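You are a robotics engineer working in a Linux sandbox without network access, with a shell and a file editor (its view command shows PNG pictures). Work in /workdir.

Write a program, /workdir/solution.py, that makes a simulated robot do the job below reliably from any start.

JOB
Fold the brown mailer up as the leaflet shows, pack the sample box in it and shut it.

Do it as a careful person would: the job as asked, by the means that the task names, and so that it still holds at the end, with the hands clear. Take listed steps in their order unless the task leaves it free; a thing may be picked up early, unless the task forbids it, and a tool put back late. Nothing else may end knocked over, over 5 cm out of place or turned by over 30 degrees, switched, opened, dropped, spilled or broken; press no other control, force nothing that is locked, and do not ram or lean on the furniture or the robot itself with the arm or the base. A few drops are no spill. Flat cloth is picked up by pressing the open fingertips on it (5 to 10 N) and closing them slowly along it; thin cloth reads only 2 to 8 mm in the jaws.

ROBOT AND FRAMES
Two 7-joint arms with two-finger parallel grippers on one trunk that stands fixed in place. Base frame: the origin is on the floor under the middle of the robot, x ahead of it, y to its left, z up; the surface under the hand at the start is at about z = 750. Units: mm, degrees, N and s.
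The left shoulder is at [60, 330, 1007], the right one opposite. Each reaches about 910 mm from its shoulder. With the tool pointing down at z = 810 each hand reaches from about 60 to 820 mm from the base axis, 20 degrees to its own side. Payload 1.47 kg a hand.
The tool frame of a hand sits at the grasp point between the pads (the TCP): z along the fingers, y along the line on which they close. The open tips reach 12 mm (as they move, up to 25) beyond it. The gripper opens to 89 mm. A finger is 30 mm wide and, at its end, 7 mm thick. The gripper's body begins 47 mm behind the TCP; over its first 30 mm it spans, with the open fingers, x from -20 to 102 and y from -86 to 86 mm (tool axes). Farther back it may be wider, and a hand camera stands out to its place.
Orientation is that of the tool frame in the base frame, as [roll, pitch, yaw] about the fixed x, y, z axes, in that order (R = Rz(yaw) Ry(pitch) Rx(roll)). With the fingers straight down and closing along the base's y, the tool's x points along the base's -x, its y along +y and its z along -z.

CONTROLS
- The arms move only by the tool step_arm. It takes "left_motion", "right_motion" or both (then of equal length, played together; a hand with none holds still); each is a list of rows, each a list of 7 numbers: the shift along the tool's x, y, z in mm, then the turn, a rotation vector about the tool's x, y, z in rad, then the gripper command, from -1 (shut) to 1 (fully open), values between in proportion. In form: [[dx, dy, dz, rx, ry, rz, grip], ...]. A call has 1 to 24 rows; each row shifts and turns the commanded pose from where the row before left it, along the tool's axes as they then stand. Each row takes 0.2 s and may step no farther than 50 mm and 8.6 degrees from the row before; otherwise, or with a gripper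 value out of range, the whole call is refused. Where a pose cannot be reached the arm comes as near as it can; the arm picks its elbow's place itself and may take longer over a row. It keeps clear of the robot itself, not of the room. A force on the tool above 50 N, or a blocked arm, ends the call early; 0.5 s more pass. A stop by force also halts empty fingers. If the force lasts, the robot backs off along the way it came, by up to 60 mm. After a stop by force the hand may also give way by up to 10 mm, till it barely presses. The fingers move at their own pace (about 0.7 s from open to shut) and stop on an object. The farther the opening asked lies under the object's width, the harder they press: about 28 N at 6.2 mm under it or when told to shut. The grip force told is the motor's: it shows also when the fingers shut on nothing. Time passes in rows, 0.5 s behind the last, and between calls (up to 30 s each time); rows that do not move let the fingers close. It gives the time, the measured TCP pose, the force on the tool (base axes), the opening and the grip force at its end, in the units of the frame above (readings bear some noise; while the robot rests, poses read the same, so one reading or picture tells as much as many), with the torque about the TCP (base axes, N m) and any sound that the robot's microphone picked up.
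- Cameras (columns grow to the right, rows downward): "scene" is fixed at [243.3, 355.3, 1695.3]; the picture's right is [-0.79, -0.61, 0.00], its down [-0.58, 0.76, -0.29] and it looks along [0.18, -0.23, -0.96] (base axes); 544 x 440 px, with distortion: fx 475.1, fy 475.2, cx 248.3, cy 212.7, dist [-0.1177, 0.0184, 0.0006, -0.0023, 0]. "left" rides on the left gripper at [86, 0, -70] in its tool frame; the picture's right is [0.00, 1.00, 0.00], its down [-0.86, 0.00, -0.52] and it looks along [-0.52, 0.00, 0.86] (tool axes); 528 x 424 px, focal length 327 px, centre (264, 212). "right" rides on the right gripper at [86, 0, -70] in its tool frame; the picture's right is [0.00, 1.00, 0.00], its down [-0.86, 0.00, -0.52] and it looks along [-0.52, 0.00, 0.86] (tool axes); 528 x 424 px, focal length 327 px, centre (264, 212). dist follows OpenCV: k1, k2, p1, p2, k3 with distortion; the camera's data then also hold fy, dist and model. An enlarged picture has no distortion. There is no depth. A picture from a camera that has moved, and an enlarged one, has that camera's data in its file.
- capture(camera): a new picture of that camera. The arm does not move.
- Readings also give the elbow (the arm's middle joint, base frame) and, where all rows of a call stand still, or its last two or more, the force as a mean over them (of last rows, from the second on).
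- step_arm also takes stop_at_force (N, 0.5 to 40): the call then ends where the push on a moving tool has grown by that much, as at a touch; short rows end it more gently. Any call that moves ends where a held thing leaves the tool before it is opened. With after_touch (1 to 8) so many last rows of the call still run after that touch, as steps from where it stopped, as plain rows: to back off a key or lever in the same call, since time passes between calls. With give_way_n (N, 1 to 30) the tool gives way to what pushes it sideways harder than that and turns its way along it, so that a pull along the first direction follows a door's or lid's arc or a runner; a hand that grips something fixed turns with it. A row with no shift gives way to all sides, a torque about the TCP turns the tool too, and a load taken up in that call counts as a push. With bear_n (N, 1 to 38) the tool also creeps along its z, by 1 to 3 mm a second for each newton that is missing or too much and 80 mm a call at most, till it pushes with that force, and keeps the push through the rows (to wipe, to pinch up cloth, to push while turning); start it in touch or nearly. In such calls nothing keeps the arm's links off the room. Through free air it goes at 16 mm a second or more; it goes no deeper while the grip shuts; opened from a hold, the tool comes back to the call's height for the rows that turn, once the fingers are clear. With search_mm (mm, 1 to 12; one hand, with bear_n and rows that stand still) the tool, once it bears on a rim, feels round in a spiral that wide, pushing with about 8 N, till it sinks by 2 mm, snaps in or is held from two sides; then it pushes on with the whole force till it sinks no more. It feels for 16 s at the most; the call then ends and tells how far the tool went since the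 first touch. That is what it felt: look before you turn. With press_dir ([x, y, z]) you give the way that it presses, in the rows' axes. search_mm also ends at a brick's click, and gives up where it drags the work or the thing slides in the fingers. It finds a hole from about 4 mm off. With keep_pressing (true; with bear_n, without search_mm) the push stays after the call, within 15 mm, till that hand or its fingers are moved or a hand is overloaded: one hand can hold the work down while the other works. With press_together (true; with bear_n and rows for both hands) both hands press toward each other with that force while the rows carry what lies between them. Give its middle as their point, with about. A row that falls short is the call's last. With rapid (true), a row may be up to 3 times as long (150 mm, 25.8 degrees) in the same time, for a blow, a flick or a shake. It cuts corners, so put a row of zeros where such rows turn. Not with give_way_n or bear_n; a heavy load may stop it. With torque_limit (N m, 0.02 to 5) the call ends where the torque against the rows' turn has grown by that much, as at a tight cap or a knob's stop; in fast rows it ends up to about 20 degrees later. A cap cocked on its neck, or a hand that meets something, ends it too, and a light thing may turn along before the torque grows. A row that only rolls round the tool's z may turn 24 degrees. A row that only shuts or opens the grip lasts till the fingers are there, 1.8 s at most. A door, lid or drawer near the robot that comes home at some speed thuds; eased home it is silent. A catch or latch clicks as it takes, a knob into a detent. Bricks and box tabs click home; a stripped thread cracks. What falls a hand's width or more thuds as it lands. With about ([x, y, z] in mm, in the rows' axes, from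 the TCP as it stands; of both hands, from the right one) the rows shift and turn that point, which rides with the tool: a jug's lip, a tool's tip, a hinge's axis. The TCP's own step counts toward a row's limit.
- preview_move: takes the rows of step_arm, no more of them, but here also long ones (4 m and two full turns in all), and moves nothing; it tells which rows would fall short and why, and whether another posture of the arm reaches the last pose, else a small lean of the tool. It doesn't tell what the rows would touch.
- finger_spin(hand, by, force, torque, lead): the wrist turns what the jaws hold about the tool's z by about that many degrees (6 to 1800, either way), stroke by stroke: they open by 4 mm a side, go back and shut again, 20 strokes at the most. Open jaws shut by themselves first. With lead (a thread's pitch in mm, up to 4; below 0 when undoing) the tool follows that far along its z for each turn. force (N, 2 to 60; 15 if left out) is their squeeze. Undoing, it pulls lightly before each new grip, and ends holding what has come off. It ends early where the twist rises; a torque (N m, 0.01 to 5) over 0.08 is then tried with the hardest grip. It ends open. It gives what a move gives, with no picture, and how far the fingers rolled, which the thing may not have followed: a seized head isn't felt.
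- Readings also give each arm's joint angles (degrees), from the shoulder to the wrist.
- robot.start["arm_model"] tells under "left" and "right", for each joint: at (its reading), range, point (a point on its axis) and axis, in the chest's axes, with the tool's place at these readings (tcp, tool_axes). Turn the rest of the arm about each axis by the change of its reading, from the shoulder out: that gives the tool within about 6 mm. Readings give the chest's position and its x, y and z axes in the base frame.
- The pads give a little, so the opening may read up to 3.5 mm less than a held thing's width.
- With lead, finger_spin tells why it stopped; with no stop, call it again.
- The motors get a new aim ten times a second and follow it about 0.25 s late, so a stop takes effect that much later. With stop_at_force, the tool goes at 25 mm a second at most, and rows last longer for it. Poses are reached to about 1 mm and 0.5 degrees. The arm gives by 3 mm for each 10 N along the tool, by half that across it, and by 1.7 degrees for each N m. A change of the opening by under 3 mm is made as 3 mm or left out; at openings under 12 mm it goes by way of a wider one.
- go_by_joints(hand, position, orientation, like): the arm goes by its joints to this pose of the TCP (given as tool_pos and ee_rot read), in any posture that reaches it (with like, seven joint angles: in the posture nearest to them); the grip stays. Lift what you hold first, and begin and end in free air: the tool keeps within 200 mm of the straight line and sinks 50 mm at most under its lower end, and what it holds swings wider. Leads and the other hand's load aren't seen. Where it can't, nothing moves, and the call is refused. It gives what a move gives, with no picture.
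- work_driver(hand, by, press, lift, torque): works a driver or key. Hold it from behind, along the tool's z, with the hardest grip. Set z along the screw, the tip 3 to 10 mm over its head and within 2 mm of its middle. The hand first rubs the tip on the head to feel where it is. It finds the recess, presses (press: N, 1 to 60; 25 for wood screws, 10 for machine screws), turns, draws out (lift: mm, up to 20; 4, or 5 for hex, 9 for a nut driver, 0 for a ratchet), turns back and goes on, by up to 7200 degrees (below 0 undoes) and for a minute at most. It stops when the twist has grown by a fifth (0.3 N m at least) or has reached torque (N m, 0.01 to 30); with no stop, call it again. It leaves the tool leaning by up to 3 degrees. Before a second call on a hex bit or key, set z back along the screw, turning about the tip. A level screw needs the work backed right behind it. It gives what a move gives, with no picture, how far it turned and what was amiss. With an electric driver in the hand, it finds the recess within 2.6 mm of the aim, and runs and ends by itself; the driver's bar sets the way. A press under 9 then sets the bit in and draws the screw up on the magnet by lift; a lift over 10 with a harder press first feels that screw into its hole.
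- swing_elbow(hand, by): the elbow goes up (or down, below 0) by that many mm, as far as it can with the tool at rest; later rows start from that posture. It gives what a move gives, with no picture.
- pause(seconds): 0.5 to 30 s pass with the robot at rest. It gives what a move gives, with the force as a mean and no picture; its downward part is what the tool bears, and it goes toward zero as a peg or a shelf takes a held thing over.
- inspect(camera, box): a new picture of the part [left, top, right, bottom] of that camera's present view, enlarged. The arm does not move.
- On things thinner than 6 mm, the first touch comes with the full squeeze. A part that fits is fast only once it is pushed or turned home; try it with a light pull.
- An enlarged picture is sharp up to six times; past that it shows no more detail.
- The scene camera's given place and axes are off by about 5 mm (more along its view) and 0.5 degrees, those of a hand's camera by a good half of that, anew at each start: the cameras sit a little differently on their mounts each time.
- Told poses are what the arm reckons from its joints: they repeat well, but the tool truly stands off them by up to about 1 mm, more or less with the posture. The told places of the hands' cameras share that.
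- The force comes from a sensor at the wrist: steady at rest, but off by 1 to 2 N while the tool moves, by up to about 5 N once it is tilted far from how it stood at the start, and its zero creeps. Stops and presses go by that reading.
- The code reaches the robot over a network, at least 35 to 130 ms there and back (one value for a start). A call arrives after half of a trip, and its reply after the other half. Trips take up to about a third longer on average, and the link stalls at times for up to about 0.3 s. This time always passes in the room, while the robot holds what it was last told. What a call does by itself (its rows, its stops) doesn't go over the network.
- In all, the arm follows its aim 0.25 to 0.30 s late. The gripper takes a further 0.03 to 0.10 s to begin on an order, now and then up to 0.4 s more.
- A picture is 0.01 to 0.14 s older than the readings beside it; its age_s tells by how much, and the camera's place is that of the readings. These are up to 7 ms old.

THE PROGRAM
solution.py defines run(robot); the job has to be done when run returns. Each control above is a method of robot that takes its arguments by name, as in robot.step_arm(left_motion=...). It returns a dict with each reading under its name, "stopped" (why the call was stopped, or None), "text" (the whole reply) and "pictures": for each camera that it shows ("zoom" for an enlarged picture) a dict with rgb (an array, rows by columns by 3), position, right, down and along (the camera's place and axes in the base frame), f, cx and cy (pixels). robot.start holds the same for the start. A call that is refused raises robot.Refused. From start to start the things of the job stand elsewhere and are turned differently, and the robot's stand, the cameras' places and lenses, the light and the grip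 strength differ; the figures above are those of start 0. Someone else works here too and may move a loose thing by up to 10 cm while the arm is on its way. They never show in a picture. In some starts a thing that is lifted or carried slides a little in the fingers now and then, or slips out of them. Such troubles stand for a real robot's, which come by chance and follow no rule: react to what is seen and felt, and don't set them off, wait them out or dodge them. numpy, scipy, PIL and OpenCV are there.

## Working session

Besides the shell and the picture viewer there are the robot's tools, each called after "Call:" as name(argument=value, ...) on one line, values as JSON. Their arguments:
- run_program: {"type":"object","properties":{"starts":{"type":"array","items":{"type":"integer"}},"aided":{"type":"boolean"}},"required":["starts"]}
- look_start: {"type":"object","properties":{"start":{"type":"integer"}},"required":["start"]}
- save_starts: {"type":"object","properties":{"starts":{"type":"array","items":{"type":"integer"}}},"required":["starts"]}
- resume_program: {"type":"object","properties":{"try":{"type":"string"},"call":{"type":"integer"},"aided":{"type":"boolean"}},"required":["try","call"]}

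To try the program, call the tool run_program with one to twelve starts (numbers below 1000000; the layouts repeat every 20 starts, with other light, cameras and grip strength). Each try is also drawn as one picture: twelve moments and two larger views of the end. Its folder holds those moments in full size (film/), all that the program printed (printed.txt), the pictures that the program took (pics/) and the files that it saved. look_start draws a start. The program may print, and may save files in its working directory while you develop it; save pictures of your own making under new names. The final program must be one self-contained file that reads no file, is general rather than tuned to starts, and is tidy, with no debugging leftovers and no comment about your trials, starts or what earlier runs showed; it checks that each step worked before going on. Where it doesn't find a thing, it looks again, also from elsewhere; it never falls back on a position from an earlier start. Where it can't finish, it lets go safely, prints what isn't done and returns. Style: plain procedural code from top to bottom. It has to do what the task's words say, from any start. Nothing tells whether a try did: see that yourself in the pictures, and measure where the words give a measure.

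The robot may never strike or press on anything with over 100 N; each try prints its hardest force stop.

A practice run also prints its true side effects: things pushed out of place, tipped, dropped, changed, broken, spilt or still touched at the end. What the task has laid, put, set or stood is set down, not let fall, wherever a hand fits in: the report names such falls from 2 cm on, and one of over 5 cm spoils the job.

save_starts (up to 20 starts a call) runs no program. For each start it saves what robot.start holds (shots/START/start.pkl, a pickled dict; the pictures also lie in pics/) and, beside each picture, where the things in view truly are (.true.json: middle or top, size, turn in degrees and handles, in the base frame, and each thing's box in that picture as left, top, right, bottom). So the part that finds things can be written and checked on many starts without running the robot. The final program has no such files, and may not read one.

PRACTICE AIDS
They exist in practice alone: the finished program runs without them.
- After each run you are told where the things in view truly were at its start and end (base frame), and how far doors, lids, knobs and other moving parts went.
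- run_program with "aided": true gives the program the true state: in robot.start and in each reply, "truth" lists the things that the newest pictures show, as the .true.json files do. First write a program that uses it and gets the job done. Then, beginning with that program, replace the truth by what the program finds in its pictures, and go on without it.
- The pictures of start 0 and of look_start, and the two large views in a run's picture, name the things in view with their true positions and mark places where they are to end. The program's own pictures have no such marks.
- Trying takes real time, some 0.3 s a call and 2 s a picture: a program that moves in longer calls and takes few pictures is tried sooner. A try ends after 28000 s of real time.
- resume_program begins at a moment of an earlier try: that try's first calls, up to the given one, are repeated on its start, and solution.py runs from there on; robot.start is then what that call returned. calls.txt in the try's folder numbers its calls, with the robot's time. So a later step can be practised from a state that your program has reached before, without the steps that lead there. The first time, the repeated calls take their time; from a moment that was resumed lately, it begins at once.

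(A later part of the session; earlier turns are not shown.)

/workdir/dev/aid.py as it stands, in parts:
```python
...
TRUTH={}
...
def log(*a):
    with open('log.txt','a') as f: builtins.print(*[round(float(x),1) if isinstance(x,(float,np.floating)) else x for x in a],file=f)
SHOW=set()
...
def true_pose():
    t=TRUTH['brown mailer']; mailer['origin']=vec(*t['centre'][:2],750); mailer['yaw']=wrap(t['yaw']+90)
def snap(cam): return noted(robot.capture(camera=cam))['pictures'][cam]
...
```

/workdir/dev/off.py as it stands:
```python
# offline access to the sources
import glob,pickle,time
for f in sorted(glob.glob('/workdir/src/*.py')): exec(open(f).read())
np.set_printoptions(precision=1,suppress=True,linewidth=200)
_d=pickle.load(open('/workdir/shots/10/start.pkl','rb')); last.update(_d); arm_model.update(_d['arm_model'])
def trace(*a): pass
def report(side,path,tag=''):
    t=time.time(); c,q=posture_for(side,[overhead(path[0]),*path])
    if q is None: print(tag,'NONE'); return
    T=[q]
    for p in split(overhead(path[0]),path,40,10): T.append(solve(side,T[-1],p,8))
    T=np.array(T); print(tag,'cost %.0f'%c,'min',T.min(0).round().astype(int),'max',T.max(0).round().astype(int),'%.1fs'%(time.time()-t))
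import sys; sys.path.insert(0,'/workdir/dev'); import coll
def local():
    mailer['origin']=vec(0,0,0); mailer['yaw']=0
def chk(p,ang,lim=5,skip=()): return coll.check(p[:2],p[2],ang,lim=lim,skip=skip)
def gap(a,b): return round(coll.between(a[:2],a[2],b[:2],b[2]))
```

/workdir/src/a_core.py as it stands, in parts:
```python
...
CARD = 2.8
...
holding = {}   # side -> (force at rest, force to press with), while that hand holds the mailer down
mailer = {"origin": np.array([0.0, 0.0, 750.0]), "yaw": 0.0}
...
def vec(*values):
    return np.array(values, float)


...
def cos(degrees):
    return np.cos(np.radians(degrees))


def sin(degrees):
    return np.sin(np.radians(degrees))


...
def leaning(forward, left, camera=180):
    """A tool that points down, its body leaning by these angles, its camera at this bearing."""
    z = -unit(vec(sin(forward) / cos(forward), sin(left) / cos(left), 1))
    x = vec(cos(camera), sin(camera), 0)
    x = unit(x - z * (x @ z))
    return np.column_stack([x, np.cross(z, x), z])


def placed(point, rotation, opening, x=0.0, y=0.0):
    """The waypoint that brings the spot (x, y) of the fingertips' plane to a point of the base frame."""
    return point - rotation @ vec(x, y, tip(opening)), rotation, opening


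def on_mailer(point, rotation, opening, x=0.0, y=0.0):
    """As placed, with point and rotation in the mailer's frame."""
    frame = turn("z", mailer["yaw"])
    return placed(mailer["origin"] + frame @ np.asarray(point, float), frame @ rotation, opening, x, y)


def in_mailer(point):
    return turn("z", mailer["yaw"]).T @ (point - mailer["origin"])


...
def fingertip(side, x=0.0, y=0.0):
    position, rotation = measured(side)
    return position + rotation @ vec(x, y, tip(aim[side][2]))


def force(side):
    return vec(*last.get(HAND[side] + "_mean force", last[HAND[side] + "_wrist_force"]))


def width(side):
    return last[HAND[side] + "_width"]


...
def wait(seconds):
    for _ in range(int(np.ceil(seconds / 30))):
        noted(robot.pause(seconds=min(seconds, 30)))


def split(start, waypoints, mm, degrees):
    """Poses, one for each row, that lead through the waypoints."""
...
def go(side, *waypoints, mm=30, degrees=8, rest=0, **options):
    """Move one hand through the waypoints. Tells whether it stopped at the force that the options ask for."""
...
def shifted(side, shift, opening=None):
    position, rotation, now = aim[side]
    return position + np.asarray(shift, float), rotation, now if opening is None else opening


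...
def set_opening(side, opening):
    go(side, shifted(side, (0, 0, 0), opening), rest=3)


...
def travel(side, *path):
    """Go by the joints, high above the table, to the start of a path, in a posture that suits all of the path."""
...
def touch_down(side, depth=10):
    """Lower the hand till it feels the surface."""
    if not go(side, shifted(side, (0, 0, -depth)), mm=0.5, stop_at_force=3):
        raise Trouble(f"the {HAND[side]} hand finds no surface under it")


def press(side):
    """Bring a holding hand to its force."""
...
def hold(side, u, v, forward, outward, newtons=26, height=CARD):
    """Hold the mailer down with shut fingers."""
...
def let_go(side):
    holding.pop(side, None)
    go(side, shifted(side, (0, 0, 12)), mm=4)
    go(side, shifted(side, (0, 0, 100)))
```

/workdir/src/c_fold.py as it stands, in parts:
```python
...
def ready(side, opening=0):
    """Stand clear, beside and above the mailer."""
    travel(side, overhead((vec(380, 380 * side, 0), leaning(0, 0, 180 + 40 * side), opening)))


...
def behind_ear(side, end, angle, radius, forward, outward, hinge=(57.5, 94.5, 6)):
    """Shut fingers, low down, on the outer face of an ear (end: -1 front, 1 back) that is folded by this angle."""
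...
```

Call:
resume_program(try="044_start10", call=423, aided=true)

```text
start 10: the program ran to its end; ended at 974 s after 33 calls; force stops 0; side effects: none; picture: runs/045_start10/film.png
truly, at the start (base frame, mm): brown mailer middle [356.0, 41.0, 751.0], turned -87.0 degrees; sample box middle [395.0, -272.0, 763.0], turned -69.0 degrees; brown mailer inside top [360.0, 41.0, 753.0], turned -87.0 degrees; brown mailer left back ear middle [431.0, 165.0, 751.0], turned to 0.0 degrees (shut 90.0, open 0.0); brown mailer left lid wing middle [515.0, 156.0, 751.0], turned to 0.0 degrees (shut 90.0, open 0.0); brown mailer left outer wall middle [349.0, 166.0, 751.0], turned to -0.0 degrees (shut 90.0, open 0.0); brown mailer left wall top middle [347.0, 196.0, 751.0], turned to 0.0 degrees (shut 90.0, open 0.0); brown mailer left inner wall middle [346.0, 225.0, 751.0], turned to 0.0 degrees (shut 90.0, open 0.0); brown mailer back wall middle [439.0, 45.0, 751.0], turned to -0.0 degrees (shut 90.0, open 0.0); brown mailer lid middle [520.0, 50.0, 751.0], turned to -0.0 degrees (shut 90.0, open 0.0); brown mailer left front ear middle [267.0, 156.0, 751.0], turned to -0.0 degrees (shut 90.0, open 0.0); brown mailer tuck flap middle [597.0, 54.0, 751.0], turned to -0.0 degrees (shut 90.0, open 0.0); brown mailer front wall middle [273.0, 36.0, 751.0], turned to 0.0 degrees (shut 90.0, open 0.0); brown mailer right inner wall middle [366.0, -143.0, 751.0], turned to 0.0 degrees (shut 90.0, open 0.0); brown mailer right wall top middle [364.0, -114.0, 751.0], turned to 0.0 degrees (shut 90.0, open 0.0); brown mailer right back ear middle [444.0, -74.0, 751.0], turned to 0.0 degrees (shut 90.0, open 0.0)
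truly, at the end (base frame, mm): brown mailer middle [416.0, 48.0, 751.0], turned -82.0 degrees; sample box middle [395.0, -272.0, 763.0], turned -69.0 degrees; brown mailer inside top [420.0, 48.0, 753.0], turned -82.0 degrees; brown mailer left lid wing middle [479.0, 140.0, 861.0], turned to 103.4 degrees (shut 90.0, open 0.0); brown mailer left wall top middle [402.0, 142.0, 805.0], turned to 90.1 degrees (shut 90.0, open 0.0); brown mailer left outer wall middle [402.0, 145.0, 778.0], turned to 89.5 degrees (shut 90.0, open 0.0); brown mailer left inner wall middle [403.0, 138.0, 778.0], turned to 89.2 degrees (shut 90.0, open 0.0); brown mailer tuck flap middle [528.0, 64.0, 913.0], turned to 62.0 degrees (shut 90.0, open 0.0); brown mailer lid middle [505.0, 61.0, 849.0], turned to -36.0 degrees (shut 90.0, open 0.0); brown mailer right wall top middle [429.0, -46.0, 805.0], turned to 90.1 degrees (shut 90.0, open 0.0); brown mailer right lid wing middle [504.0, -30.0, 861.0], turned to 83.6 degrees (shut 90.0, open 0.0); brown mailer right outer wall middle [430.0, -50.0, 778.0], turned to 89.5 degrees (shut 90.0, open 0.0); brown mailer back wall middle [472.0, 56.0, 778.0], turned to 89.1 degrees (shut 90.0, open 0.0); brown mailer front wall middle [360.0, 40.0, 778.0], turned to 89.6 degrees (shut 90.0, open 0.0)
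truly, parts that move: brown mailer left back ear turns from 90 (shut) to 0 (open) degrees: 0 at the start, 0 to 0 on the way, 0 at the end; brown mailer left lid wing turns from 90 (shut) to 0 (open) degrees: 0 at the start, 0 to 172 on the way, 103.4 at the end; brown mailer left outer wall turns from 90 (shut) to 0 (open) degrees: -0 at the start, -0 to 89.5 on the way, 89.5 at the end; brown mailer left wall top turns from 90 (shut) to 0 (open) degrees: 0 at the start, 0 to 90.2 on the way, 90.1 at the end; brown mailer left inner wall turns from 90 (shut) to 0 (open) degrees: 0 at the start, 0 to 89.2 on the way, 89.2 at the end; brown mailer back wall turns from 90 (shut) to 0 (open) degrees: -0 at the start, -0 to 91.5 on the way, 89.1 at the end; brown mailer lid turns from 90 (shut) to 0 (open) degrees: -0 at the start, -62.2 to 6.8 on the way, -36 at the end; brown mailer left front ear turns from 90 (shut) to 0 (open) degrees: -0 at the start, -0 to -0 on the way, -0 at the end
```

```bash
cd /workdir; dev/l 220; tail -1 runs/045_start10/calls.txt
```

```text
runs/045_start10
913s start d0,0,-0,0|F=90 B=89 Lid=-2 lG=104 rG=84|L-0.8,-1.0,-1.0
924s held d-0,-1,1,0|F=90 B=89 Lid=-2 lG=104 rG=84|L0.9,-3.8,15.7
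934s pinched 3.2 d-1,0,1,0|F=90 B=89 Lid=-2 lG=104 rG=84|L0.9,-3.0,15.8
935s arc d-1,0,2,0 tilt2|F=90 B=89 Lid=-4 T=2 lG=104 rG=84|L-1.1,-2.2,16.1 R-0.7,-0.4,-1.6
936s arc d0,0,2,0 tilt1|F=90 B=86 Lid=-7 T=13 lG=104 rG=84|L0.2,-2.8,15.9 R-3.5,-0.8,-2.5
938s arc d0,0,1,0|F=90 B=84 Lid=-12 T=26 lG=104 rG=84|L1.7,-3.1,15.7 R-4.9,-0.9,-2.2
940s arc d0,0,-0,0|F=90 B=84 Lid=-21 T=41 lG=104 rG=84|L1.7,-3.1,15.7 R-5.1,-1.3,-0.2
941s arc d0,0,-0,0|F=90 B=84 Lid=-31 T=57 lG=104 rG=84|L1.6,-2.9,15.8 R-4.2,-1.3,1.8
943s arc d0,0,-0,0|F=90 B=84 Lid=-40 T=73 lG=104 rG=84|L1.6,-2.8,15.8 R-3.7,-2.0,3.3
945s arc d0,0,-0,0|F=90 B=85 Lid=-51 T=89 lG=104 rG=84|L1.6,-2.9,15.9 R-2.3,-1.6,4.1
947s arc d0,0,-0,0|F=90 B=86 Lid=-62 T=105 lG=104 rG=84|L1.4,-2.7,15.9 R-1.2,-1.7,4.6
963s tuck d0,0,1,0|F=90 B=89 Lid=-36 T=62 lG=103 rG=84|L0.7,-1.8,16.2 R-0.5,-1.4,0.8
974s done d0,0,-0,0|F=90 B=89 Lid=-36 T=62 lG=103 rG=84|L-0.7,-0.8,-0.7
456 973.7 s capture
```

```bash
cd /workdir
cat > src/d_lid.py <<'E'


# ---------------------------------------------------------------- the lid

LID_HINGE = vec(57.5, 0, 54.9)
LID = 109.5


def fold_wing(side):
    hold(-side, -27, -18 * side, -7, 16)
    keys = ((-30, 36, 5, 42), (0, 34, 0, 42), (50, 36, -12, 35), (75, 38, -20, 30), (90, 38, -24, 28), (125, 38, -24, 25), (160, 39, -24, 22), (172, 39, -24, 22))
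    path = [behind_ear(side, 1, *key, hinge=(59, 87, 102 if key[0] > 80 else 92)) for key in keys]
    back_off = lambda pose: (pose[0] - pose[1][:, 2] * 90, pose[1], 0)
    travel(side, back_off(path[0]), *path)
    go(side, back_off(path[0]))
    go(side, path[0], mm=20)
    go(side, *path[1:], mm=8, rest=2)
    trace("wing in")
    wait(25)
    go(side, *path[-2:2:-1], mm=4)
    go(side, back_off(path[3]), mm=20)
    trace("wing")


def forward(angle):
    """The direction that leans from upright toward the mailer's front by this angle."""
    return vec(-sin(angle), 0, cos(angle))


def crosswise(lean):
    """A tool that leans toward the mailer's front and closes along its depth."""
    z, x = -forward(lean), vec(0, 1, 0)
    return np.column_stack([x, np.cross(z, x), z])


def on_tuck_flap(lid, flap, opening, radius=18):
    point = LID_HINGE + LID * forward(lid) + radius * forward(lid + flap)
    return on_mailer(point, crosswise(lid + flap), opening)


def fold_tuck_flap():
    """Fold the tuck flap over and bend the lid back, out of the sample box's way."""
    hold(1, -56.5, 45, 0, 45, 20, 54.6)
    arc = [on_tuck_flap(-2 - 68 * part, 110 * part, 0) for part in np.linspace(0, 1, 8)]
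    travel(-1, on_tuck_flap(-2, 0, 60), *arc)
    go(-1, on_tuck_flap(-2, 0, 60, 60))
    go(-1, on_tuck_flap(-2, 0, 60), mm=15)
    set_opening(-1, 0)
    trace("pinched", width(-1))
    go(-1, *arc, mm=6, rest=2)
    wait(10)
    go(-1, on_tuck_flap(-55, 88, 0), on_tuck_flap(-40, 65, 0), mm=6)
    set_opening(-1, 40)
    go(-1, on_tuck_flap(-40, 65, 40, 90), mm=15)
    trace("tuck")


def pick_sample(centre, bearing):
    grasp = placed(vec(*centre[:2], mailer["origin"][2] + 10), leaning(0, 0, bearing), 85)
    travel(-1, grasp)
    go(-1, (grasp[0] + vec(0, 0, 40), *grasp[1:]))
    go(-1, grasp, mm=10, rest=2)
    go(-1, placed(vec(*centre[:2], mailer["origin"][2] + 10), grasp[1], 44), mm=2, rest=5)
    trace("gripped", width(-1))
    go(-1, shifted(-1, (0, 0, 60)), mm=10)


def put_sample():
    inside = lambda z, opening: on_mailer((-3, 0, CARD + 10 + z), crosswise(0), opening)
    travel(-1, inside(0, 44))
    go(-1, inside(70, 44))
    go(-1, inside(8, 44), mm=10, rest=2)
    trace("above", width(-1))
    touch_down(-1, 16)
    trace("down", in_mailer(fingertip(-1)))
    set_opening(-1, 62)
    go(-1, shifted(-1, (0, 0, 70)), mm=10)
    trace("put")


def on_lid(lid, lean, opening, back=20):
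    """The rear finger's tip on the lid, this far from the tuck flap."""
    point = LID_HINGE + (LID - back) * forward(lid) + CARD / 2 * forward(lid - 90)
    if lid < 0:
        point = LID_HINGE + LID * forward(lid) + vec(CARD / 2, 0, -back)
    return on_mailer(point, crosswise(lean), opening, 0, opening / 2)


def astride_lid(lid, flap, radius=30):
    """The rear finger on the lid, the front one on the tuck flap."""
    span = -20 * forward(lid) + CARD / 2 * forward(lid - 90) - radius * forward(lid + flap) - CARD / 2 * forward(lid + flap - 90)
    return on_lid(lid, np.degrees(np.arctan2(span[2], span[0])), np.linalg.norm(span))


def closing_path():
    return [on_lid(-52, 0, 80, -8), on_lid(-36, 0, 80, 13), on_lid(-18, 0, 80, 16), on_lid(0, 0, 80), on_lid(20, 0, 70), on_lid(35, 5, 60),
            astride_lid(45, 85), astride_lid(52, 110), astride_lid(61, 111), astride_lid(70, 110),
            on_lid(72, 30, 46), on_lid(79, 20, 52)]


def hold_side_wall():
    rotation = leaning(0, 50)
    spot = lambda z: on_mailer((-10, 95, 56.3 + z), rotation, 24, 0, -12)
    travel(1, spot(25), spot(0))
    go(1, spot(25))
    go(1, spot(3), mm=8, rest=2)
    holding[1] = force(1), 16
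    press(1)


def shut_lid():
    hold_side_wall()
    trace("held")
    path = closing_path()
    travel(-1, *path)
    go(-1, (path[0][0] + vec(0, 0, 70), *path[0][1:]))
    for pose in path:
        go(-1, pose, mm=6, degrees=5, rest=2)
        trace("close", width(-1))
    let_go(1)
    for lid in (85, 88, 90, 92, 94):
        go(-1, on_lid(lid, 10, 52), mm=2, rest=2)
        trace(lid)
    wait(20)
    go(-1, shifted(-1, (0, 0, 20)), mm=2)
    trace("off")
    go(-1, shifted(-1, (0, 0, 80)))
E
cat > /tmp/t.py <<'E'
exec(open('/workdir/dev/off.py').read()); local()
BOX=dict(F=90,B=89,lFE=90,rFE=90,lBE=90,rBE=90,lO=90,rO=90,lW=90,rW=90,lI=90,rI=90,lG=95,rG=95)
h=on_mailer((-10,95,56.3),leaning(0,50),24,0,-12)
st=[(-36,62),(-36,62),(-18,62),(0,62),(20,62),(35,62),(45,85),(52,110),(61,111),(70,110),(72,100),(79,95)]
for (L,T),p in zip(st,closing_path()):
    print(L,T,round(p[2]),chk(p,dict(BOX,Lid=L,T=T),6),'|',chk(h,dict(BOX,Lid=L,T=T),4),gap(h,p))
for z in (0,10,30,60):
  for w in (52,62): print(z,w,chk(on_mailer((-3,0,CARD+10+z),crosswise(0),w),dict(BOX,Lid=-36,T=62),8))
for x in (365,420,480):
  mailer['origin']=vec(x,0,750); report(-1,closing_path()); report(1,[on_mailer((-10,95,56.3),leaning(0,50),24,0,-12)])
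E
python /tmp/t.py
```

```text
-36 62 80  | pad-/lW:-0 pad-/lO:2 pad-/lI:3 115
-36 62 80 pad+/T:-1 pad+/Lid:-1 back+/T:6 back+/Lid:6 | pad-/lW:-0 pad-/lO:2 pad-/lI:3 100
-18 62 80 pad+/Lid:-1 pad+/T:-1 back+/Lid:5 back+/T:6 | pad-/lW:-0 pad-/lO:2 pad-/lI:3 92
0 62 80 pad+/Lid:-1 pad+/T:-1 back+/Lid:5 back+/T:6 | pad-/lW:-0 pad-/lO:2 pad-/lI:3 86
20 62 70 pad+/Lid:-1 | pad-/lW:-0 pad-/lO:2 pad-/lI:3 84
35 62 60 pad+/Lid:-1 pad-/T:3 | pad-/lW:-0 pad-/lO:2 pad-/lI:3 74
45 85 39 pad+/Lid:-1 pad-/T:-1 | pad-/lW:-0 pad-/lO:2 pad-/lI:3 69
52 110 32 pad+/Lid:-1 pad-/T:0 pad+/T:6 | pad-/lW:-0 pad-/lO:2 pad-/lI:3 67
61 111 32 pad+/Lid:-1 pad-/T:0 pad+/T:5 | pad-/lW:-0 pad-/lO:2 pad-/lI:3 pad-/lG:4 68
70 110 32 pad+/Lid:-1 pad-/T:0 pad-/F:4 back-/F:6 pad+/T:6 | pad-/lW:-0 pad-/lO:2 pad-/lI:3 pad-/lG:3 61
72 100 46 pad+/Lid:-1 | pad-/lW:-0 pad-/lO:2 pad-/lI:3 pad-/lG:3 63
79 95 52 pad+/Lid:-1 | pad-/lW:-0 pad-/lO:2 pad-/lG:2 pad-/lI:3 pad-/Lid:4 55
0 52 link-/F:6 knuck+/Lid:8
0 62 link-/F:3 link+/Lid:5 knuck+/Lid:6 link+/B:8 back-/F:8
10 52 
10 62 back-/F:8
30 52 
30 62 back-/F:8
60 52 
60 62 
 cost 54 min [ 76  -8 -44  94 -81  30 -62] max [ 92  19 -19 149  15  77  49] 0.1s
 cost 18 min [  85  -84 -108  151  -67   27 -136] max [  92  -77  -62  160  -36   53 -124] 0.0s
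 cost 58 min [ 51  -2 -19  82 -88  27 -60] max [ 70  24  -8 145   9  80  47] 0.1s
 cost 16 min [  94  -79 -106  141  -60   29 -139] max [  99  -78  -67  149  -36   53 -129] 0.0s
 cost 58 min [ 60  17 -79  62  -3  -3 -76] max [132  49 -48 148  32  90 -21] 0.1s
 cost 14 min [ 102  -80 -105  130  -53   32 -144] max [ 107  -75  -72  138  -34   53 -134] 0.0s
```

```bash
cd /workdir; dev/mk <<'E'
snap('scene'); true_pose(); SHOW.update('F B Lid T rG lG'.split()); trace('start')
snap('right'); t=TRUTH['sample box']; log(t)
pick_sample(t['centre'],t['yaw']+180)
snap('right')
put_sample()
ready(-1); snap('scene'); log(TRUTH['sample box']); trace('packed')
shut_lid()
ready(1); ready(-1); snap('scene'); trace('done'); wait(30); trace('later')
E
```

```text
(no output)
```

Call:
resume_program(try="045_start10", call=456, aided=true)

```text
start 10: the program ran to its end; ended at 1127 s after 60 calls; force stops 0; side effects: none; picture: runs/046_start10/film.png
truly, at the start (base frame, mm): brown mailer middle [356.0, 41.0, 751.0], turned -87.0 degrees; sample box middle [395.0, -272.0, 763.0], turned -69.0 degrees; brown mailer inside top [360.0, 41.0, 753.0], turned -87.0 degrees; brown mailer left back ear middle [431.0, 165.0, 751.0], turned to 0.0 degrees (shut 90.0, open 0.0); brown mailer left lid wing middle [515.0, 156.0, 751.0], turned to 0.0 degrees (shut 90.0, open 0.0); brown mailer left outer wall middle [349.0, 166.0, 751.0], turned to -0.0 degrees (shut 90.0, open 0.0); brown mailer left wall top middle [347.0, 196.0, 751.0], turned to 0.0 degrees (shut 90.0, open 0.0); brown mailer left inner wall middle [346.0, 225.0, 751.0], turned to 0.0 degrees (shut 90.0, open 0.0); brown mailer back wall middle [439.0, 45.0, 751.0], turned to -0.0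 degrees (shut 90.0, open 0.0); brown mailer lid middle [520.0, 50.0, 751.0], turned to -0.0 degrees (shut 90.0, open 0.0); brown mailer left front ear middle [267.0, 156.0, 751.0], turned to -0.0 degrees (shut 90.0, open 0.0); brown mailer tuck flap middle [597.0, 54.0, 751.0], turned to -0.0 degrees (shut 90.0, open 0.0); brown mailer front wall middle [273.0, 36.0, 751.0], turned to 0.0 degrees (shut 90.0, open 0.0); brown mailer right inner wall middle [366.0, -143.0, 751.0], turned to 0.0 degrees (shut 90.0, open 0.0); brown mailer right wall top middle [364.0, -114.0, 751.0], turned to 0.0 degrees (shut 90.0, open 0.0); brown mailer right back ear middle [444.0, -74.0, 751.0], turned to 0.0 degrees (shut 90.0, open 0.0)
truly, at the end (base frame, mm): brown mailer middle [430.0, 50.0, 751.0], turned -82.0 degrees; sample box middle [427.0, 50.0, 766.0], turned -83.0 degrees; brown mailer left outer wall middle [416.0, 147.0, 778.0], turned to 89.5 degrees (shut 90.0, open 0.0); brown mailer left inner wall middle [417.0, 140.0, 778.0], turned to 89.2 degrees (shut 90.0, open 0.0); brown mailer tuck flap middle [375.0, 42.0, 877.0], turned to 3.4 degrees (shut 90.0, open 0.0); brown mailer lid middle [440.0, 51.0, 835.0], turned to 55.1 degrees (shut 90.0, open 0.0); brown mailer right lid wing middle [440.0, -37.0, 820.0], turned to 88.7 degrees (shut 90.0, open 0.0); brown mailer right wall top middle [443.0, -45.0, 805.0], turned to 90.1 degrees (shut 90.0, open 0.0); brown mailer right outer wall middle [443.0, -48.0, 778.0], turned to 89.5 degrees (shut 90.0, open 0.0); brown mailer front wall middle [374.0, 42.0, 778.0], turned to 89.9 degrees (shut 90.0, open 0.0)
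truly, parts that move: brown mailer left back ear turns from 90 (shut) to 0 (open) degrees: 0 at the start, 0 to 0 on the way, 0 at the end; brown mailer left lid wing turns from 90 (shut) to 0 (open) degrees: 0 at the start, 0 to 103.5 on the way, 103.3 at the end; brown mailer left outer wall turns from 90 (shut) to 0 (open) degrees: -0 at the start, -0 to 90.5 on the way, 89.5 at the end; brown mailer left wall top turns from 90 (shut) to 0 (open) degrees: 0 at the start, 0 to 90.1 on the way, 90 at the end; brown mailer left inner wall turns from 90 (shut) to 0 (open) degrees: 0 at the start, 0 to 89.2 on the way, 89.2 at the end; brown mailer back wall turns from 90 (shut) to 0 (open) degrees: -0 at the start, -0 to 91.5 on the way, 91 at the end; brown mailer lid turns from 90 (shut) to 0 (open) degrees: -0 at the start, -62.2 to 88.9 on the way, 55.1 at the end; brown mailer left front ear turns from 90 (shut) to 0 (open) degrees: -0 at the start, -0 to -0 on the way, -0 at the end
```

```bash
cd /workdir; dev/l 220; tail -1 runs/046_start10/calls.txt
```

```text
runs/046_start10
974s start d0,0,-0,0|F=90 B=89 Lid=-36 T=62 lG=103 rG=84|L-0.7,-0.8,-0.7
{'name': 'sample box', 'centre': [395.0, -272.0, 763.0], 'size': [110.0, 52.0, 26.0], 'yaw': -69.0, 'tilt': 0, 'foot_top_z': [750.0, 776.0]}
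984s gripped 50.8 d0,0,-0,0|F=90 B=89 Lid=-36 T=62 lG=103 rG=84|L-0.6,-0.8,-0.7
995s above 50.8 d0,0,-0,0|F=90 B=89 Lid=-36 T=62 lG=103 rG=84|L-0.8,-0.7,-0.8
1000s down [-3.3  0.8 10.5] d0,0,-0,0|F=90 B=89 Lid=-36 T=62 lG=103 rG=84|L-0.6,-0.7,-0.9
1004s put d0,0,-0,0|F=90 B=89 Lid=-36 T=62 lG=103 rG=84|L-0.6,-0.7,-0.8
{'name': 'sample box', 'centre': [414.0, 48.0, 766.0], 'size': [110.0, 52.0, 26.0], 'yaw': -82.0, 'tilt': 0, 'foot_top_z': [753.0, 779.0]}
1010s packed d0,0,-0,0|F=90 B=89 Lid=-36 T=62 lG=103 rG=84|L-0.6,-0.7,-0.9
1022s held d0,0,-0,0|F=90 B=89 Lid=-36 T=62 lG=103 rG=84|L-1.5,0.1,13.4
1031s close 79.9 d0,0,-0,0|F=90 B=89 Lid=-36 T=62 lG=103 rG=84|L0.5,-1.6,13.3
1033s close 79.9 d0,0,-0,0|F=90 B=89 Lid=-36 T=62 lG=103 rG=84|L0.6,-1.6,13.2
1035s close 79.9 d0,0,-0,0|F=90 B=91 Lid=-20 T=62 lG=103 rG=84|L0.4,-1.6,13.3 R0.8,-0.2,0.4
1038s close 79.9 d0,0,-0,0|F=90 B=91 Lid=-3 T=62 lG=103 rG=84|L0.4,-1.5,13.3 R1.0,-0.5,0.7
1040s close 69.7 d0,0,-0,0|F=90 B=91 Lid=16 T=62 lG=103 rG=84|L0.4,-1.4,13.3 R1.0,-0.2,0.4
1042s close 59.9 d0,0,-0,0|F=90 B=91 Lid=31 T=62 lG=103 rG=84|L0.3,-1.4,13.4 R1.9,-0.2,0.6
1044s close 56.4 d0,0,-0,0|F=90 B=92 Lid=32 T=66 lG=103 rG=84|L0.3,-1.3,13.3 R4.2,-2.9,6.9
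1046s close 50.8 d-1,0,-0,0|F=90 B=92 Lid=39 T=86 lG=103 rG=86|L0.0,-1.0,13.5 R4.4,-1.4,5.5
1047s close 50.8 d-1,0,-0,0|F=90 B=92 Lid=48 T=86 lG=103 rG=87|L0.1,-1.2,13.4 R2.1,-3.5,7.6
1049s close 51.3 d-1,0,-0,0|F=90 B=91 Lid=58 T=85 lG=103 rG=88|L0.3,-1.2,13.2 R-1.9,-4.9,10.3
1051s close 58.3 d-1,0,-0,0|F=90 B=90 Lid=62 T=58 lG=103 rG=88|L0.3,-1.1,13.1 R-4.5,-6.0,11.6
1052s close 63.7 d-1,0,-0,0|F=90 B=89 Lid=73 T=32 lG=103 rG=88|L0.4,-1.2,13.1 R-6.2,-5.0,10.1
1057s 85 d13,0,-0,0|F=90 B=91 Lid=84 T=-8 lG=103 rG=89|L0.4,-1.7,-0.5 R-1.9,-0.9,3.3
1058s 88 d13,0,-0,0|F=90 B=91 Lid=87 T=-12 lG=103 rG=89|L0.5,-1.7,-0.5 R-0.9,-1.1,3.0
1060s 90 d14,-1,-0,0|F=90 B=91 Lid=88 T=-14 lG=103 rG=89|L0.5,-1.7,-0.5 R-1.4,-0.6,2.9
1061s 92 d14,-1,-0,0|F=90 B=91 Lid=89 T=-14 lG=103 rG=89|L0.5,-1.6,-0.5 R-2.1,-2.9,7.0
1063s 94 d14,-1,-0,0|F=90 B=91 Lid=89 T=-13 lG=103 rG=89|L0.5,-1.6,-0.5 R-3.3,-4.9,11.8
1086s off d14,0,-0,0|F=90 B=91 Lid=81 T=-4 lG=103 rG=89|L0.4,-1.5,-0.4 R0.1,-0.5,1.1
  ! stopped in row 3 (right hand): the held thing left the tool; the commanded pose is now the measured one
1097s done d14,0,-0,0|F=90 Lid=55 T=3 rG=89|L-0.5,-0.5,-0.8
1127s later d14,0,-0,0|F=90 Lid=55 T=3 rG=89|L-0.4,-0.4,-0.8
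516 1127.3 s pause
```

```bash
cd /workdir; grep -n " 10[01][0-9]\.[0-9] s" runs/046_start10/calls.txt | head -12; python - <<'E'
s=open('src/d_lid.py').read()
old=s[s.index("def closing_path"):s.index("def hold_side_wall")]
new='''def closing_path():
    return [on_lid(-52, 0, 80, -8), on_lid(-36, 0, 80, 13), on_lid(-18, 0, 80, 16), on_lid(0, 0, 80), on_lid(20, 0, 80), on_lid(38, -5, 80, 17),
            on_lid(54, -10, 80, 16), on_lid(54, -10, 44, 16), astride_lid(54, 75), astride_lid(54, 95), astride_lid(55, 114), astride_lid(63, 114), astride_lid(71, 112),
            on_lid(73, 30, 46), on_lid(80, 20, 52)]


'''
open('src/d_lid.py','w').write(s.replace(old,new))
E
cat > /tmp/t.py <<'E'
exec(open('/workdir/dev/off.py').read()); local()
for x in (365,420,480):
  mailer['origin']=vec(x,0,750); report(-1,closing_path())
E
python /tmp/t.py; dev/mk <<'E'
snap('scene'); true_pose(); SHOW.update('F B Lid T rG lG'.split()); trace('start')
shut_lid()
ready(1); ready(-1); snap('scene'); trace('done'); wait(30); trace('later')
E
```

```text
470:470 1000.3 s step_arm
471:471 1001.9 s step_arm
472:472 1003.9 s step_arm
473:473 1005.5 s step_arm
474:474 1007.8 s go_by_joints
475:475 1009.6 s step_arm
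476:476 1009.7 s capture
477:477 1011.2 s go_by_joints
478:478 1013.1 s step_arm
479:479 1015.1 s step_arm
480:480 1016.7 s step_arm
481:481 1018.9 s step_arm
 cost 63 min [ 54  -7 -17  94 -84  29 -55] max [ 64  15   8 149   9  76  52] 0.1s
 cost 66 min [ 51  -1 -19  82 -90  27 -60] max [ 71  24  -9 145  11  80  51] 0.1s
 cost 67 min [ 60  17 -80  62   0  -5 -76] max [133  52 -48 148  32  90 -21] 0.1s
```

Call:
resume_program(try="046_start10", call=476, aided=true)

```text
start 10: the program ran to its end; ended at 1134 s after 44 calls; force stops 0; side effects: none; picture: runs/047_start10/film.png
truly, at the start (base frame, mm): brown mailer middle [356.0, 41.0, 751.0], turned -87.0 degrees; sample box middle [395.0, -272.0, 763.0], turned -69.0 degrees; brown mailer inside top [360.0, 41.0, 753.0], turned -87.0 degrees; brown mailer left back ear middle [431.0, 165.0, 751.0], turned to 0.0 degrees (shut 90.0, open 0.0); brown mailer left lid wing middle [515.0, 156.0, 751.0], turned to 0.0 degrees (shut 90.0, open 0.0); brown mailer left outer wall middle [349.0, 166.0, 751.0], turned to -0.0 degrees (shut 90.0, open 0.0); brown mailer left wall top middle [347.0, 196.0, 751.0], turned to 0.0 degrees (shut 90.0, open 0.0); brown mailer left inner wall middle [346.0, 225.0, 751.0], turned to 0.0 degrees (shut 90.0, open 0.0); brown mailer back wall middle [439.0, 45.0, 751.0], turned to -0.0 degrees (shut 90.0, open 0.0); brown mailer lid middle [520.0, 50.0, 751.0], turned to -0.0 degrees (shut 90.0, open 0.0); brown mailer left front ear middle [267.0, 156.0, 751.0], turned to -0.0 degrees (shut 90.0, open 0.0); brown mailer tuck flap middle [597.0, 54.0, 751.0], turned to -0.0 degrees (shut 90.0, open 0.0); brown mailer front wall middle [273.0,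 36.0, 751.0], turned to 0.0 degrees (shut 90.0, open 0.0); brown mailer right inner wall middle [366.0, -143.0, 751.0], turned to 0.0 degrees (shut 90.0, open 0.0); brown mailer right wall top middle [364.0, -114.0, 751.0], turned to 0.0 degrees (shut 90.0, open 0.0); brown mailer right back ear middle [444.0, -74.0, 751.0], turned to 0.0 degrees (shut 90.0, open 0.0)
truly, at the end (base frame, mm): brown mailer left wall top middle [403.0, 142.0, 805.0], turned to 90.1 degrees (shut 90.0, open 0.0); brown mailer left outer wall middle [402.0, 145.0, 778.0], turned to 89.5 degrees (shut 90.0, open 0.0); brown mailer left inner wall middle [403.0, 138.0, 778.0], turned to 89.1 degrees (shut 90.0, open 0.0); brown mailer lid middle [417.0, 48.0, 802.0], turned to 91.3 degrees (shut 90.0, open 0.0); brown mailer right wall top middle [430.0, -47.0, 805.0], turned to 90.1 degrees (shut 90.0, open 0.0); brown mailer right outer wall middle [430.0, -50.0, 778.0], turned to 89.5 degrees (shut 90.0, open 0.0); brown mailer front wall middle [360.0, 40.0, 778.0], turned to 89.3 degrees (shut 90.0, open 0.0)
truly, parts that move: brown mailer left back ear turns from 90 (shut) to 0 (open) degrees: 0 at the start, 0 to 0 on the way, 0 at the end; brown mailer left lid wing turns from 90 (shut) to 0 (open) degrees: 0 at the start, 0 to 103.4 on the way, 103.3 at the end; brown mailer left outer wall turns from 90 (shut) to 0 (open) degrees: -0 at the start, -0 to 90.5 on the way, 89.5 at the end; brown mailer left wall top turns from 90 (shut) to 0 (open) degrees: 0 at the start, 0 to 90.2 on the way, 90.1 at the end; brown mailer left inner wall turns from 90 (shut) to 0 (open) degrees: 0 at the start, 0 to 89.2 on the way, 89.1 at the end; brown mailer back wall turns from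 90 (shut) to 0 (open) degrees: -0 at the start, -0 to 91.5 on the way, 91.1 at the end; brown mailer lid turns from 90 (shut) to 0 (open) degrees: -0 at the start, -36 to 91.3 on the way, 91.3 at the end; brown mailer left front ear turns from 90 (shut) to 0 (open) degrees: -0 at the start, -0 to -0 on the way, -0 at the end
```

```bash
cd /workdir; dev/l 220; tail -1 runs/047_start10/calls.txt
```

```text
runs/047_start10
1010s start d0,0,-0,0|F=90 B=89 Lid=-36 T=62 lG=103 rG=84|L-0.6,-0.7,-0.9
1022s held d0,0,-0,0|F=90 B=89 Lid=-36 T=62 lG=103 rG=84|L-1.6,0.0,13.6
1033s close 79.9 d0,0,-0,0|F=90 B=89 Lid=-36 T=62 lG=103 rG=84|L-1.1,-0.5,14.0
1035s close 79.9 d0,0,-0,0|F=90 B=89 Lid=-36 T=62 lG=103 rG=84|L-1.0,-0.5,14.0
1037s close 79.9 d0,0,-0,0|F=90 B=90 Lid=-20 T=62 lG=103 rG=84|L-1.0,-0.6,14.0
1039s close 79.9 d0,0,-0,0|F=90 B=91 Lid=-3 T=62 lG=103 rG=84|L-1.0,-0.6,14.0 R1.0,-0.8,0.3
1041s close 79.9 d0,0,-0,0|F=90 B=91 Lid=16 T=62 lG=103 rG=84|L-0.9,-0.7,14.0 R1.4,-0.6,0.2
1044s close 80.5 d0,0,-0,0|F=90 B=91 Lid=34 T=62 lG=103 rG=84|L-0.8,-0.7,13.9 R1.6,-0.8,0.9
1045s close 80.5 d0,0,-0,0|F=90 B=92 Lid=50 T=62 lG=103 rG=88|L-0.9,-0.8,14.0 R2.2,0.1,1.0
1047s close 44.3 d0,0,-0,0|F=90 B=91 Lid=50 T=62 lG=103 rG=88|L-0.8,-0.9,13.9 R0.7,0.2,2.0
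1049s close 41.6 d0,0,-0,0|F=90 B=91 Lid=52 T=78 lG=103 rG=88|L0.4,-1.8,13.4 R-0.3,-0.7,2.2
1050s close 36.7 d0,0,-0,0|F=90 B=91 Lid=52 T=96 lG=103 rG=88|L0.5,-1.8,13.4 R-2.5,-2.3,3.2
1052s close 30.5 d0,0,-0,0|F=90 B=90 Lid=55 T=113 lG=103 rG=88|L0.5,-1.9,13.3 R-4.0,-3.3,4.1
1054s close 30.8 d0,0,-0,0|F=90 B=90 Lid=62 T=113 lG=103 rG=88|L0.5,-1.8,13.4 R-3.5,-1.8,3.5
1055s close 31.3 d0,0,-0,0|F=90 B=90 Lid=70 T=113 lG=103 rG=88|L0.5,-1.9,13.4 R-3.2,-1.2,3.4
1057s close 46.7 d0,0,-0,0|F=88 B=91 Lid=70 T=101 lG=103 rG=88|L0.5,-1.7,13.5 R0.1,-2.7,3.6
1059s close 52.4 d0,0,-0,0|F=89 B=91 Lid=77 T=99 lG=103 rG=88|L0.5,-1.7,13.6 R0.4,-1.5,3.3
1063s 85 d0,0,-0,0|F=89 B=91 Lid=83 T=96 lG=103 rG=89|L0.4,-1.8,-0.6 R-0.3,-0.7,2.2
1064s 88 d0,0,-0,0|F=89 B=91 Lid=86 T=94 lG=103 rG=89|L0.4,-1.8,-0.6 R-0.6,-1.0,2.5
1066s 90 d0,0,-0,0|F=89 B=91 Lid=88 T=92 lG=103 rG=89|L0.3,-1.8,-0.6 R-0.5,-1.0,2.5
1067s 92 d0,0,-0,0|F=89 B=91 Lid=90 T=89 lG=103 rG=89|L0.3,-1.7,-0.6 R-0.3,-0.7,2.6
1069s 94 d0,0,-0,0|F=89 B=91 Lid=91 T=88 lG=103 rG=89|L0.3,-1.7,-0.6 R-0.8,-1.6,4.2
1092s off d0,0,-0,0|F=89 B=91 Lid=91 T=88 lG=103 rG=89|L0.3,-1.6,-0.4 R-0.2,-0.6,0.5
1103s done d0,0,-0,0|F=89 Lid=91|L-0.5,-0.5,-0.6
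1134s later d0,0,-0,0|F=89 Lid=91|L-0.4,-0.4,-0.7
520 1133.6 s pause
```

View /workdir/runs/047_start10/film.png

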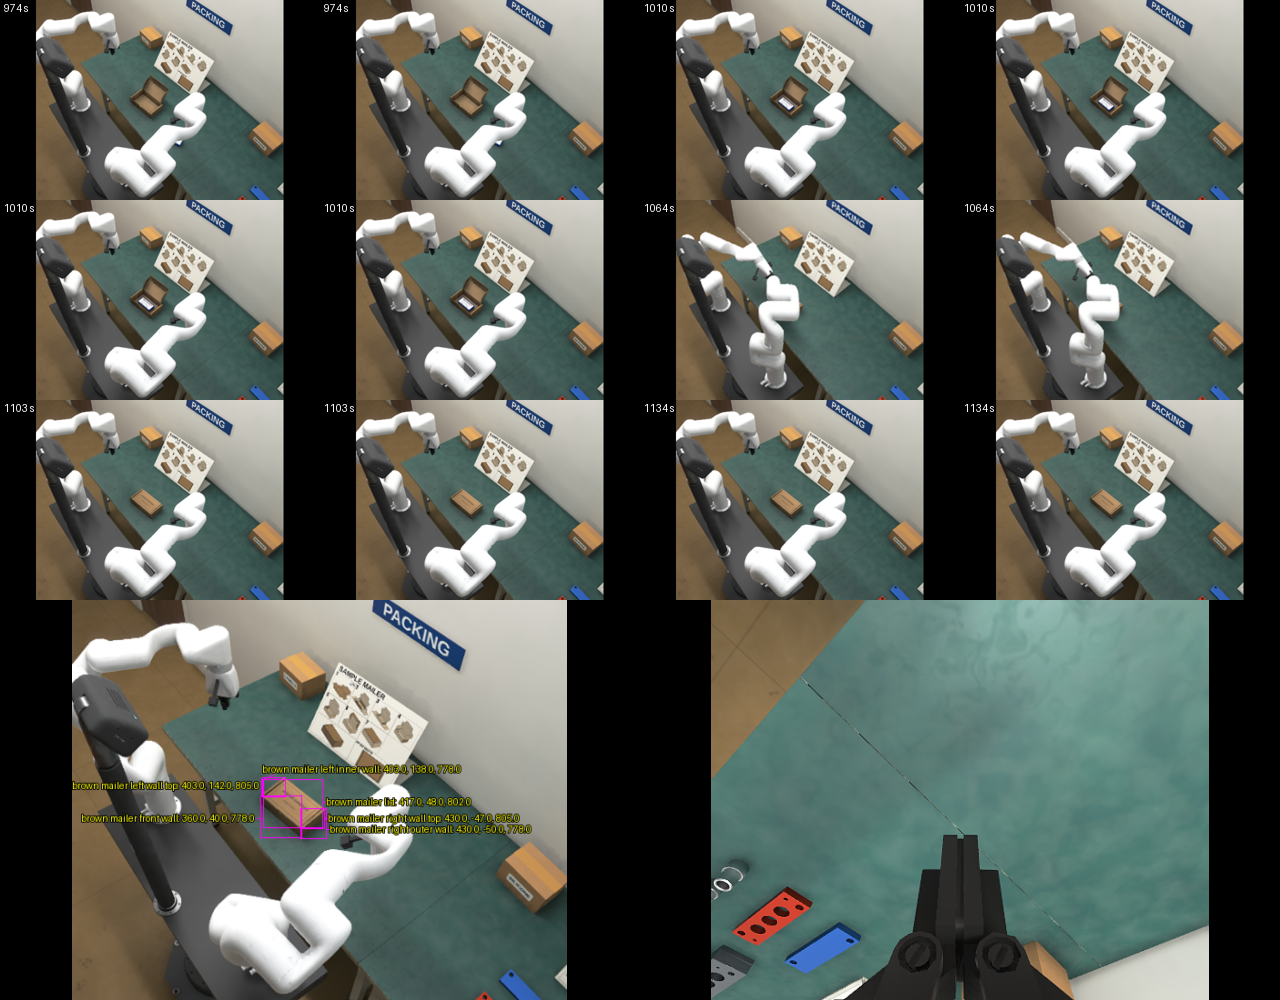

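```bash
cd /workdir
mkdir -p bak; cp -r src bak/src_047; cat dev/lib.py dev/view.py
```

```text
import numpy as np, cv2, time, pickle
from scipy.spatial.transform import Rotation as Rot, Slerp
np.set_printoptions(precision=1,suppress=True,linewidth=200)
A=lambda *a: np.array(a,float)
def unit(v): v=np.asarray(v,float); return v/np.linalg.norm(v)
def Rz(a): return Rot.from_euler('z',a,degrees=True).as_matrix()
def Ry(a): return Rot.from_euler('y',a,degrees=True).as_matrix()
def Rx(a): return Rot.from_euler('x',a,degrees=True).as_matrix()
def axes(z,x):
    z=unit(z); x=np.asarray(x,float); x=unit(x-z*(x@z)); return np.column_stack([x,np.cross(z,x),z])
DOWN=axes([0,0,-1],[-1,0,0])
class S: pass
S.strict=True; S.cmd={}; S.grip={}; S.truth={}
def meas(h,r=None):
    r=r or S.last
    return np.array(r[h+'_tool_pos'],float), Rot.from_euler('xyz',r[h+'_ee_rot'],degrees=True).as_matrix()
def note(r):
    if 'left_tool_pos' in r: S.last=r
    for t in r.get('truth') or []: S.truth[t['name'].replace('brown mailer ','')]=t
    S.fresh=[t['name'].replace('brown mailer ','') for t in r.get('truth') or []]
    return r
def init(robot):
    S.robot=robot; note(robot.start)
    if 'left_tool_pos' not in robot.start: note(robot.pause(seconds=0.5))
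    for h in ('left','right'):
        S.cmd[h]=meas(h); S.grip[h]=float(np.clip(S.last[h+'_width']/44.35-1,-1,1))
        if S.last[h+'_gripper_force']>5: S.grip[h]=-1.
def G(w): return float(np.clip(w/44.35-1,-1,1))
def interp(a,b,n):
    w=Rot.from_matrix(a[1].T@b[1]).as_rotvec()
    return [(a[0]+(b[0]-a[0])*k/n, a[1]@Rot.from_rotvec(w*k/n).as_matrix()) for k in range(1,n+1)]
def nsteps(a,b,mm,deg):
    return max(1,int(np.ceil(np.linalg.norm(b[0]-a[0])/mm-1e-6)),int(np.ceil(np.degrees(Rot.from_matrix(a[1].T@b[1]).magnitude())/deg-1e-6)))
def rows_of(cur,path,g):
    out=[]
    for p,R in path:
        out.append([*(cur[1].T@(p-cur[0])),*Rot.from_matrix(cur[1].T@R).as_rotvec(),g]); cur=(p,R)
    return [[float(x) for x in r] for r in out]
def move(left=None,right=None,gl=None,gr=None,mm=40,deg=8,hold=0,**kw):
    """left/right: pose (p,R) or list of poses (equal length if both)"""
    W={h:([w] if isinstance(w,tuple) else list(w)) for h,w in (('left',left),('right',right)) if w is not None}
    if gl is not None: S.grip['left']=G(gl); W.setdefault('left',None)
    if gr is not None: S.grip['right']=G(gr); W.setdefault('right',None)
    n=max([len(w) for w in W.values() if w]+[1])
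    for h in W:
        W[h]=W[h] or [S.cmd[h]]
        W[h]=W[h]+[W[h][-1]]*(n-len(W[h]))
    P={h:[] for h in W}; cur={h:S.cmd[h] for h in W}
    for k in range(n):
        m=max(nsteps(cur[h],W[h][k],mm,deg) for h in W)
        for h in W: P[h]+=interp(cur[h],W[h][k],m); cur[h]=W[h][k]
    for h in W: P[h]+=[P[h][-1]]*hold
    N=len(next(iter(P.values())))
    for i in range(0,N,24):
        args={h+'_motion':rows_of(S.cmd[h],P[h][i:i+24],S.grip[h]) for h in W}
        r=note(S.robot.step_arm(**args,**kw))
        for h in W: S.cmd[h]=P[h][i:i+24][-1]
        odd=[l for l in r['text'].split('\n') if not l.startswith(('time_s','left_','right_','chest','left joints allow','right joints allow','stopped','stops so far'))]
        short=any('short' in l or 'reach' in l for l in odd)
        if odd: print('   !',' | '.join(odd)[:300])
        if r['stopped'] or short or 'bear_n' in kw or 'give_way_n' in kw:
            for h in W: S.cmd[h]=meas(h)
        if r['stopped']:
            print('   stopped:',r['stopped']); break
        if short:
            if S.strict: raise RuntimeError('short')
            break
    return r
def snap(cam): return note(S.robot.capture(camera=cam))['pictures'][cam]
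def zoom(cam,box): return note(S.robot.inspect(camera=cam,box=[int(b) for b in box]))['pictures']['zoom']
def mframe():
    t=S.truth['brown mailer']; S.M=Rz(t['yaw']+90); return A(*t['centre'][:2],750), S.M
def project(pic,P):
    d=np.atleast_2d(P)-pic['position']; x=d@pic['right']/(d@pic['along']); y=d@pic['down']/(d@pic['along'])
    if pic.get('dist') is not None:
        k1,k2,p1,p2,k3=pic['dist']; r2=x*x+y*y; s=1+k1*r2+k2*r2*r2+k3*r2**3
        x,y=x*s+2*p1*x*y+p2*(r2+2*x*x), y*s+p1*(r2+2*y*y)+2*p2*x*y
    return np.column_stack([pic['cx']+pic['f']*x,pic['cy']+pic.get('fy',pic['f'])*y])
def zoom_at(cam,pic,P,half):
    c=project(pic,P)[0]; h,w=pic['rgb'].shape[:2]
    c=np.clip(c,[half,half*.8],[w-half,h-half*.8])
    return zoom(cam,[c[0]-half,c[1]-half*.8,c[0]+half,c[1]+half*.8])
import builtins
def log(*a):
    with open('log.txt','a') as f: builtins.print(*a,file=f)
print=log
def tip(w): return 12+np.sqrt(55**2-(w/2-8.9)**2)-42.04
def joints(h,p,R,like=None):
    kw={'like':like} if like is not None else {}
    r=note(S.robot.go_by_joints(hand=h,position=[float(x) for x in p],orientation=[float(x) for x in Rot.from_matrix(R).as_euler('xyz',degrees=True)],**kw))
    S.cmd[h]=(np.array(p),R); return r
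SHORT={'front wall':'F','back wall':'B','lid':'Lid','tuck flap':'T'}
for s_,c_ in (('left','l'),('right','r')):
    for n_,k_ in (('outer wall','O'),('wall top','W'),('inner wall','I'),('front ear','FE'),('back ear','BE'),('lid wing','G')): SHORT[s_+' '+n_]=c_+k_
def status(tag='',pic=None):
    if pic: snap(pic)
    r=S.last; t=S.truth['brown mailer']
    a=' '.join(f"{v}={S.truth[k]['now']:.0f}" for k,v in SHORT.items() if k in S.fresh and abs(S.truth[k]['now'])>=1)
    f=' '.join(h[0].upper()+','.join('%.1f'%x for x in S.M.T@np.array(r.get(h+'_mean force',r[h+'_wrist_force']))) for h in ('left','right'))
    log(f"{tag} c{t['centre'][0]:.0f},{t['centre'][1]:.0f},{t['centre'][2]-751:.0f} y{t['yaw']+90:.0f}{' tilt%d'%t['tilt'] if t['tilt'] else ''}|{a}|{f}")
def pose(P,R,local):
    "pose that puts tool point `local` at P"
    return (np.asarray(P,float)-R@np.asarray(local,float),R)
def force(h): return np.array(S.last.get(h+'_mean force',S.last[h+'_wrist_force']))
def shift(h,d,**k): return move(**{h:(S.cmd[h][0]+np.asarray(d,float),S.cmd[h][1])},**k)
def press(hs,F,side=(0,0,0),n=3):
    "passive press: hands are just above the card"
    hs=[hs] if isinstance(hs,str) else hs
    for it in range(n+4):
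        d={}
        for h in hs:
            f=force(h) if it else np.zeros(3); e=A(0,0,F)+side-f
            d[h]=-e/A(2.2,2.2,3.6)*(1 if f[2]>1.5 else A(0,0,1))
        if it and all(np.linalg.norm(x)<.6 for x in d.values()): break
        move(**{h:(S.cmd[h][0]+d[h],S.cmd[h][1]) for h in hs},mm=.8 if it<1 or min(force(h)[2] for h in hs)<1.5 else 2,hold=2)
import sys; sys.path.insert(0,'/workdir/dev')
from lib import *
import json,glob
def load(path):
    d={k:(np.array(v) if isinstance(v,list) else v) for k,v in json.load(open(path[:-4]+'.json')).items()}
    d['rgb']=cv2.imread(path)[:,:,::-1].copy(); return d
def rect(pic,O,M,ur,vr,z,s):
    u,v=np.meshgrid(np.arange(ur[1],ur[0],-1/s),np.arange(vr[1],vr[0],-1/s),indexing='ij')
    P=O+np.stack([u,v,0*u+z],-1).reshape(-1,3)@M.T
    q=project(pic,P).reshape(*u.shape,2).astype(np.float32)-0.5
    h,w=pic['rgb'].shape[:2]
    ok=(q[...,0]>0)&(q[...,0]<w-1)&(q[...,1]>0)&(q[...,1]<h-1)
    return cv2.remap(pic['rgb'],q[...,0],q[...,1],cv2.INTER_LINEAR),ok
def montage(paths,out,cols=3,scale=1.0,size=None):
    ims=[cv2.imread(p) for p in paths]
    size=size or (int(544*scale),int(440*scale))
    ims=[cv2.resize(i,size,interpolation=cv2.INTER_AREA if size[0]<i.shape[1] else cv2.INTER_CUBIC) for i in ims]
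    for i,p in zip(ims,paths): cv2.putText(i,p.split('/')[-1][:-4],(4,16),0,.55,(0,255,255),1,cv2.LINE_AA)
    while len(ims)%cols: ims.append(np.zeros_like(ims[0]))
    cv2.imwrite(out,np.vstack([np.hstack(ims[r:r+cols]) for r in range(0,len(ims),cols)]))
```

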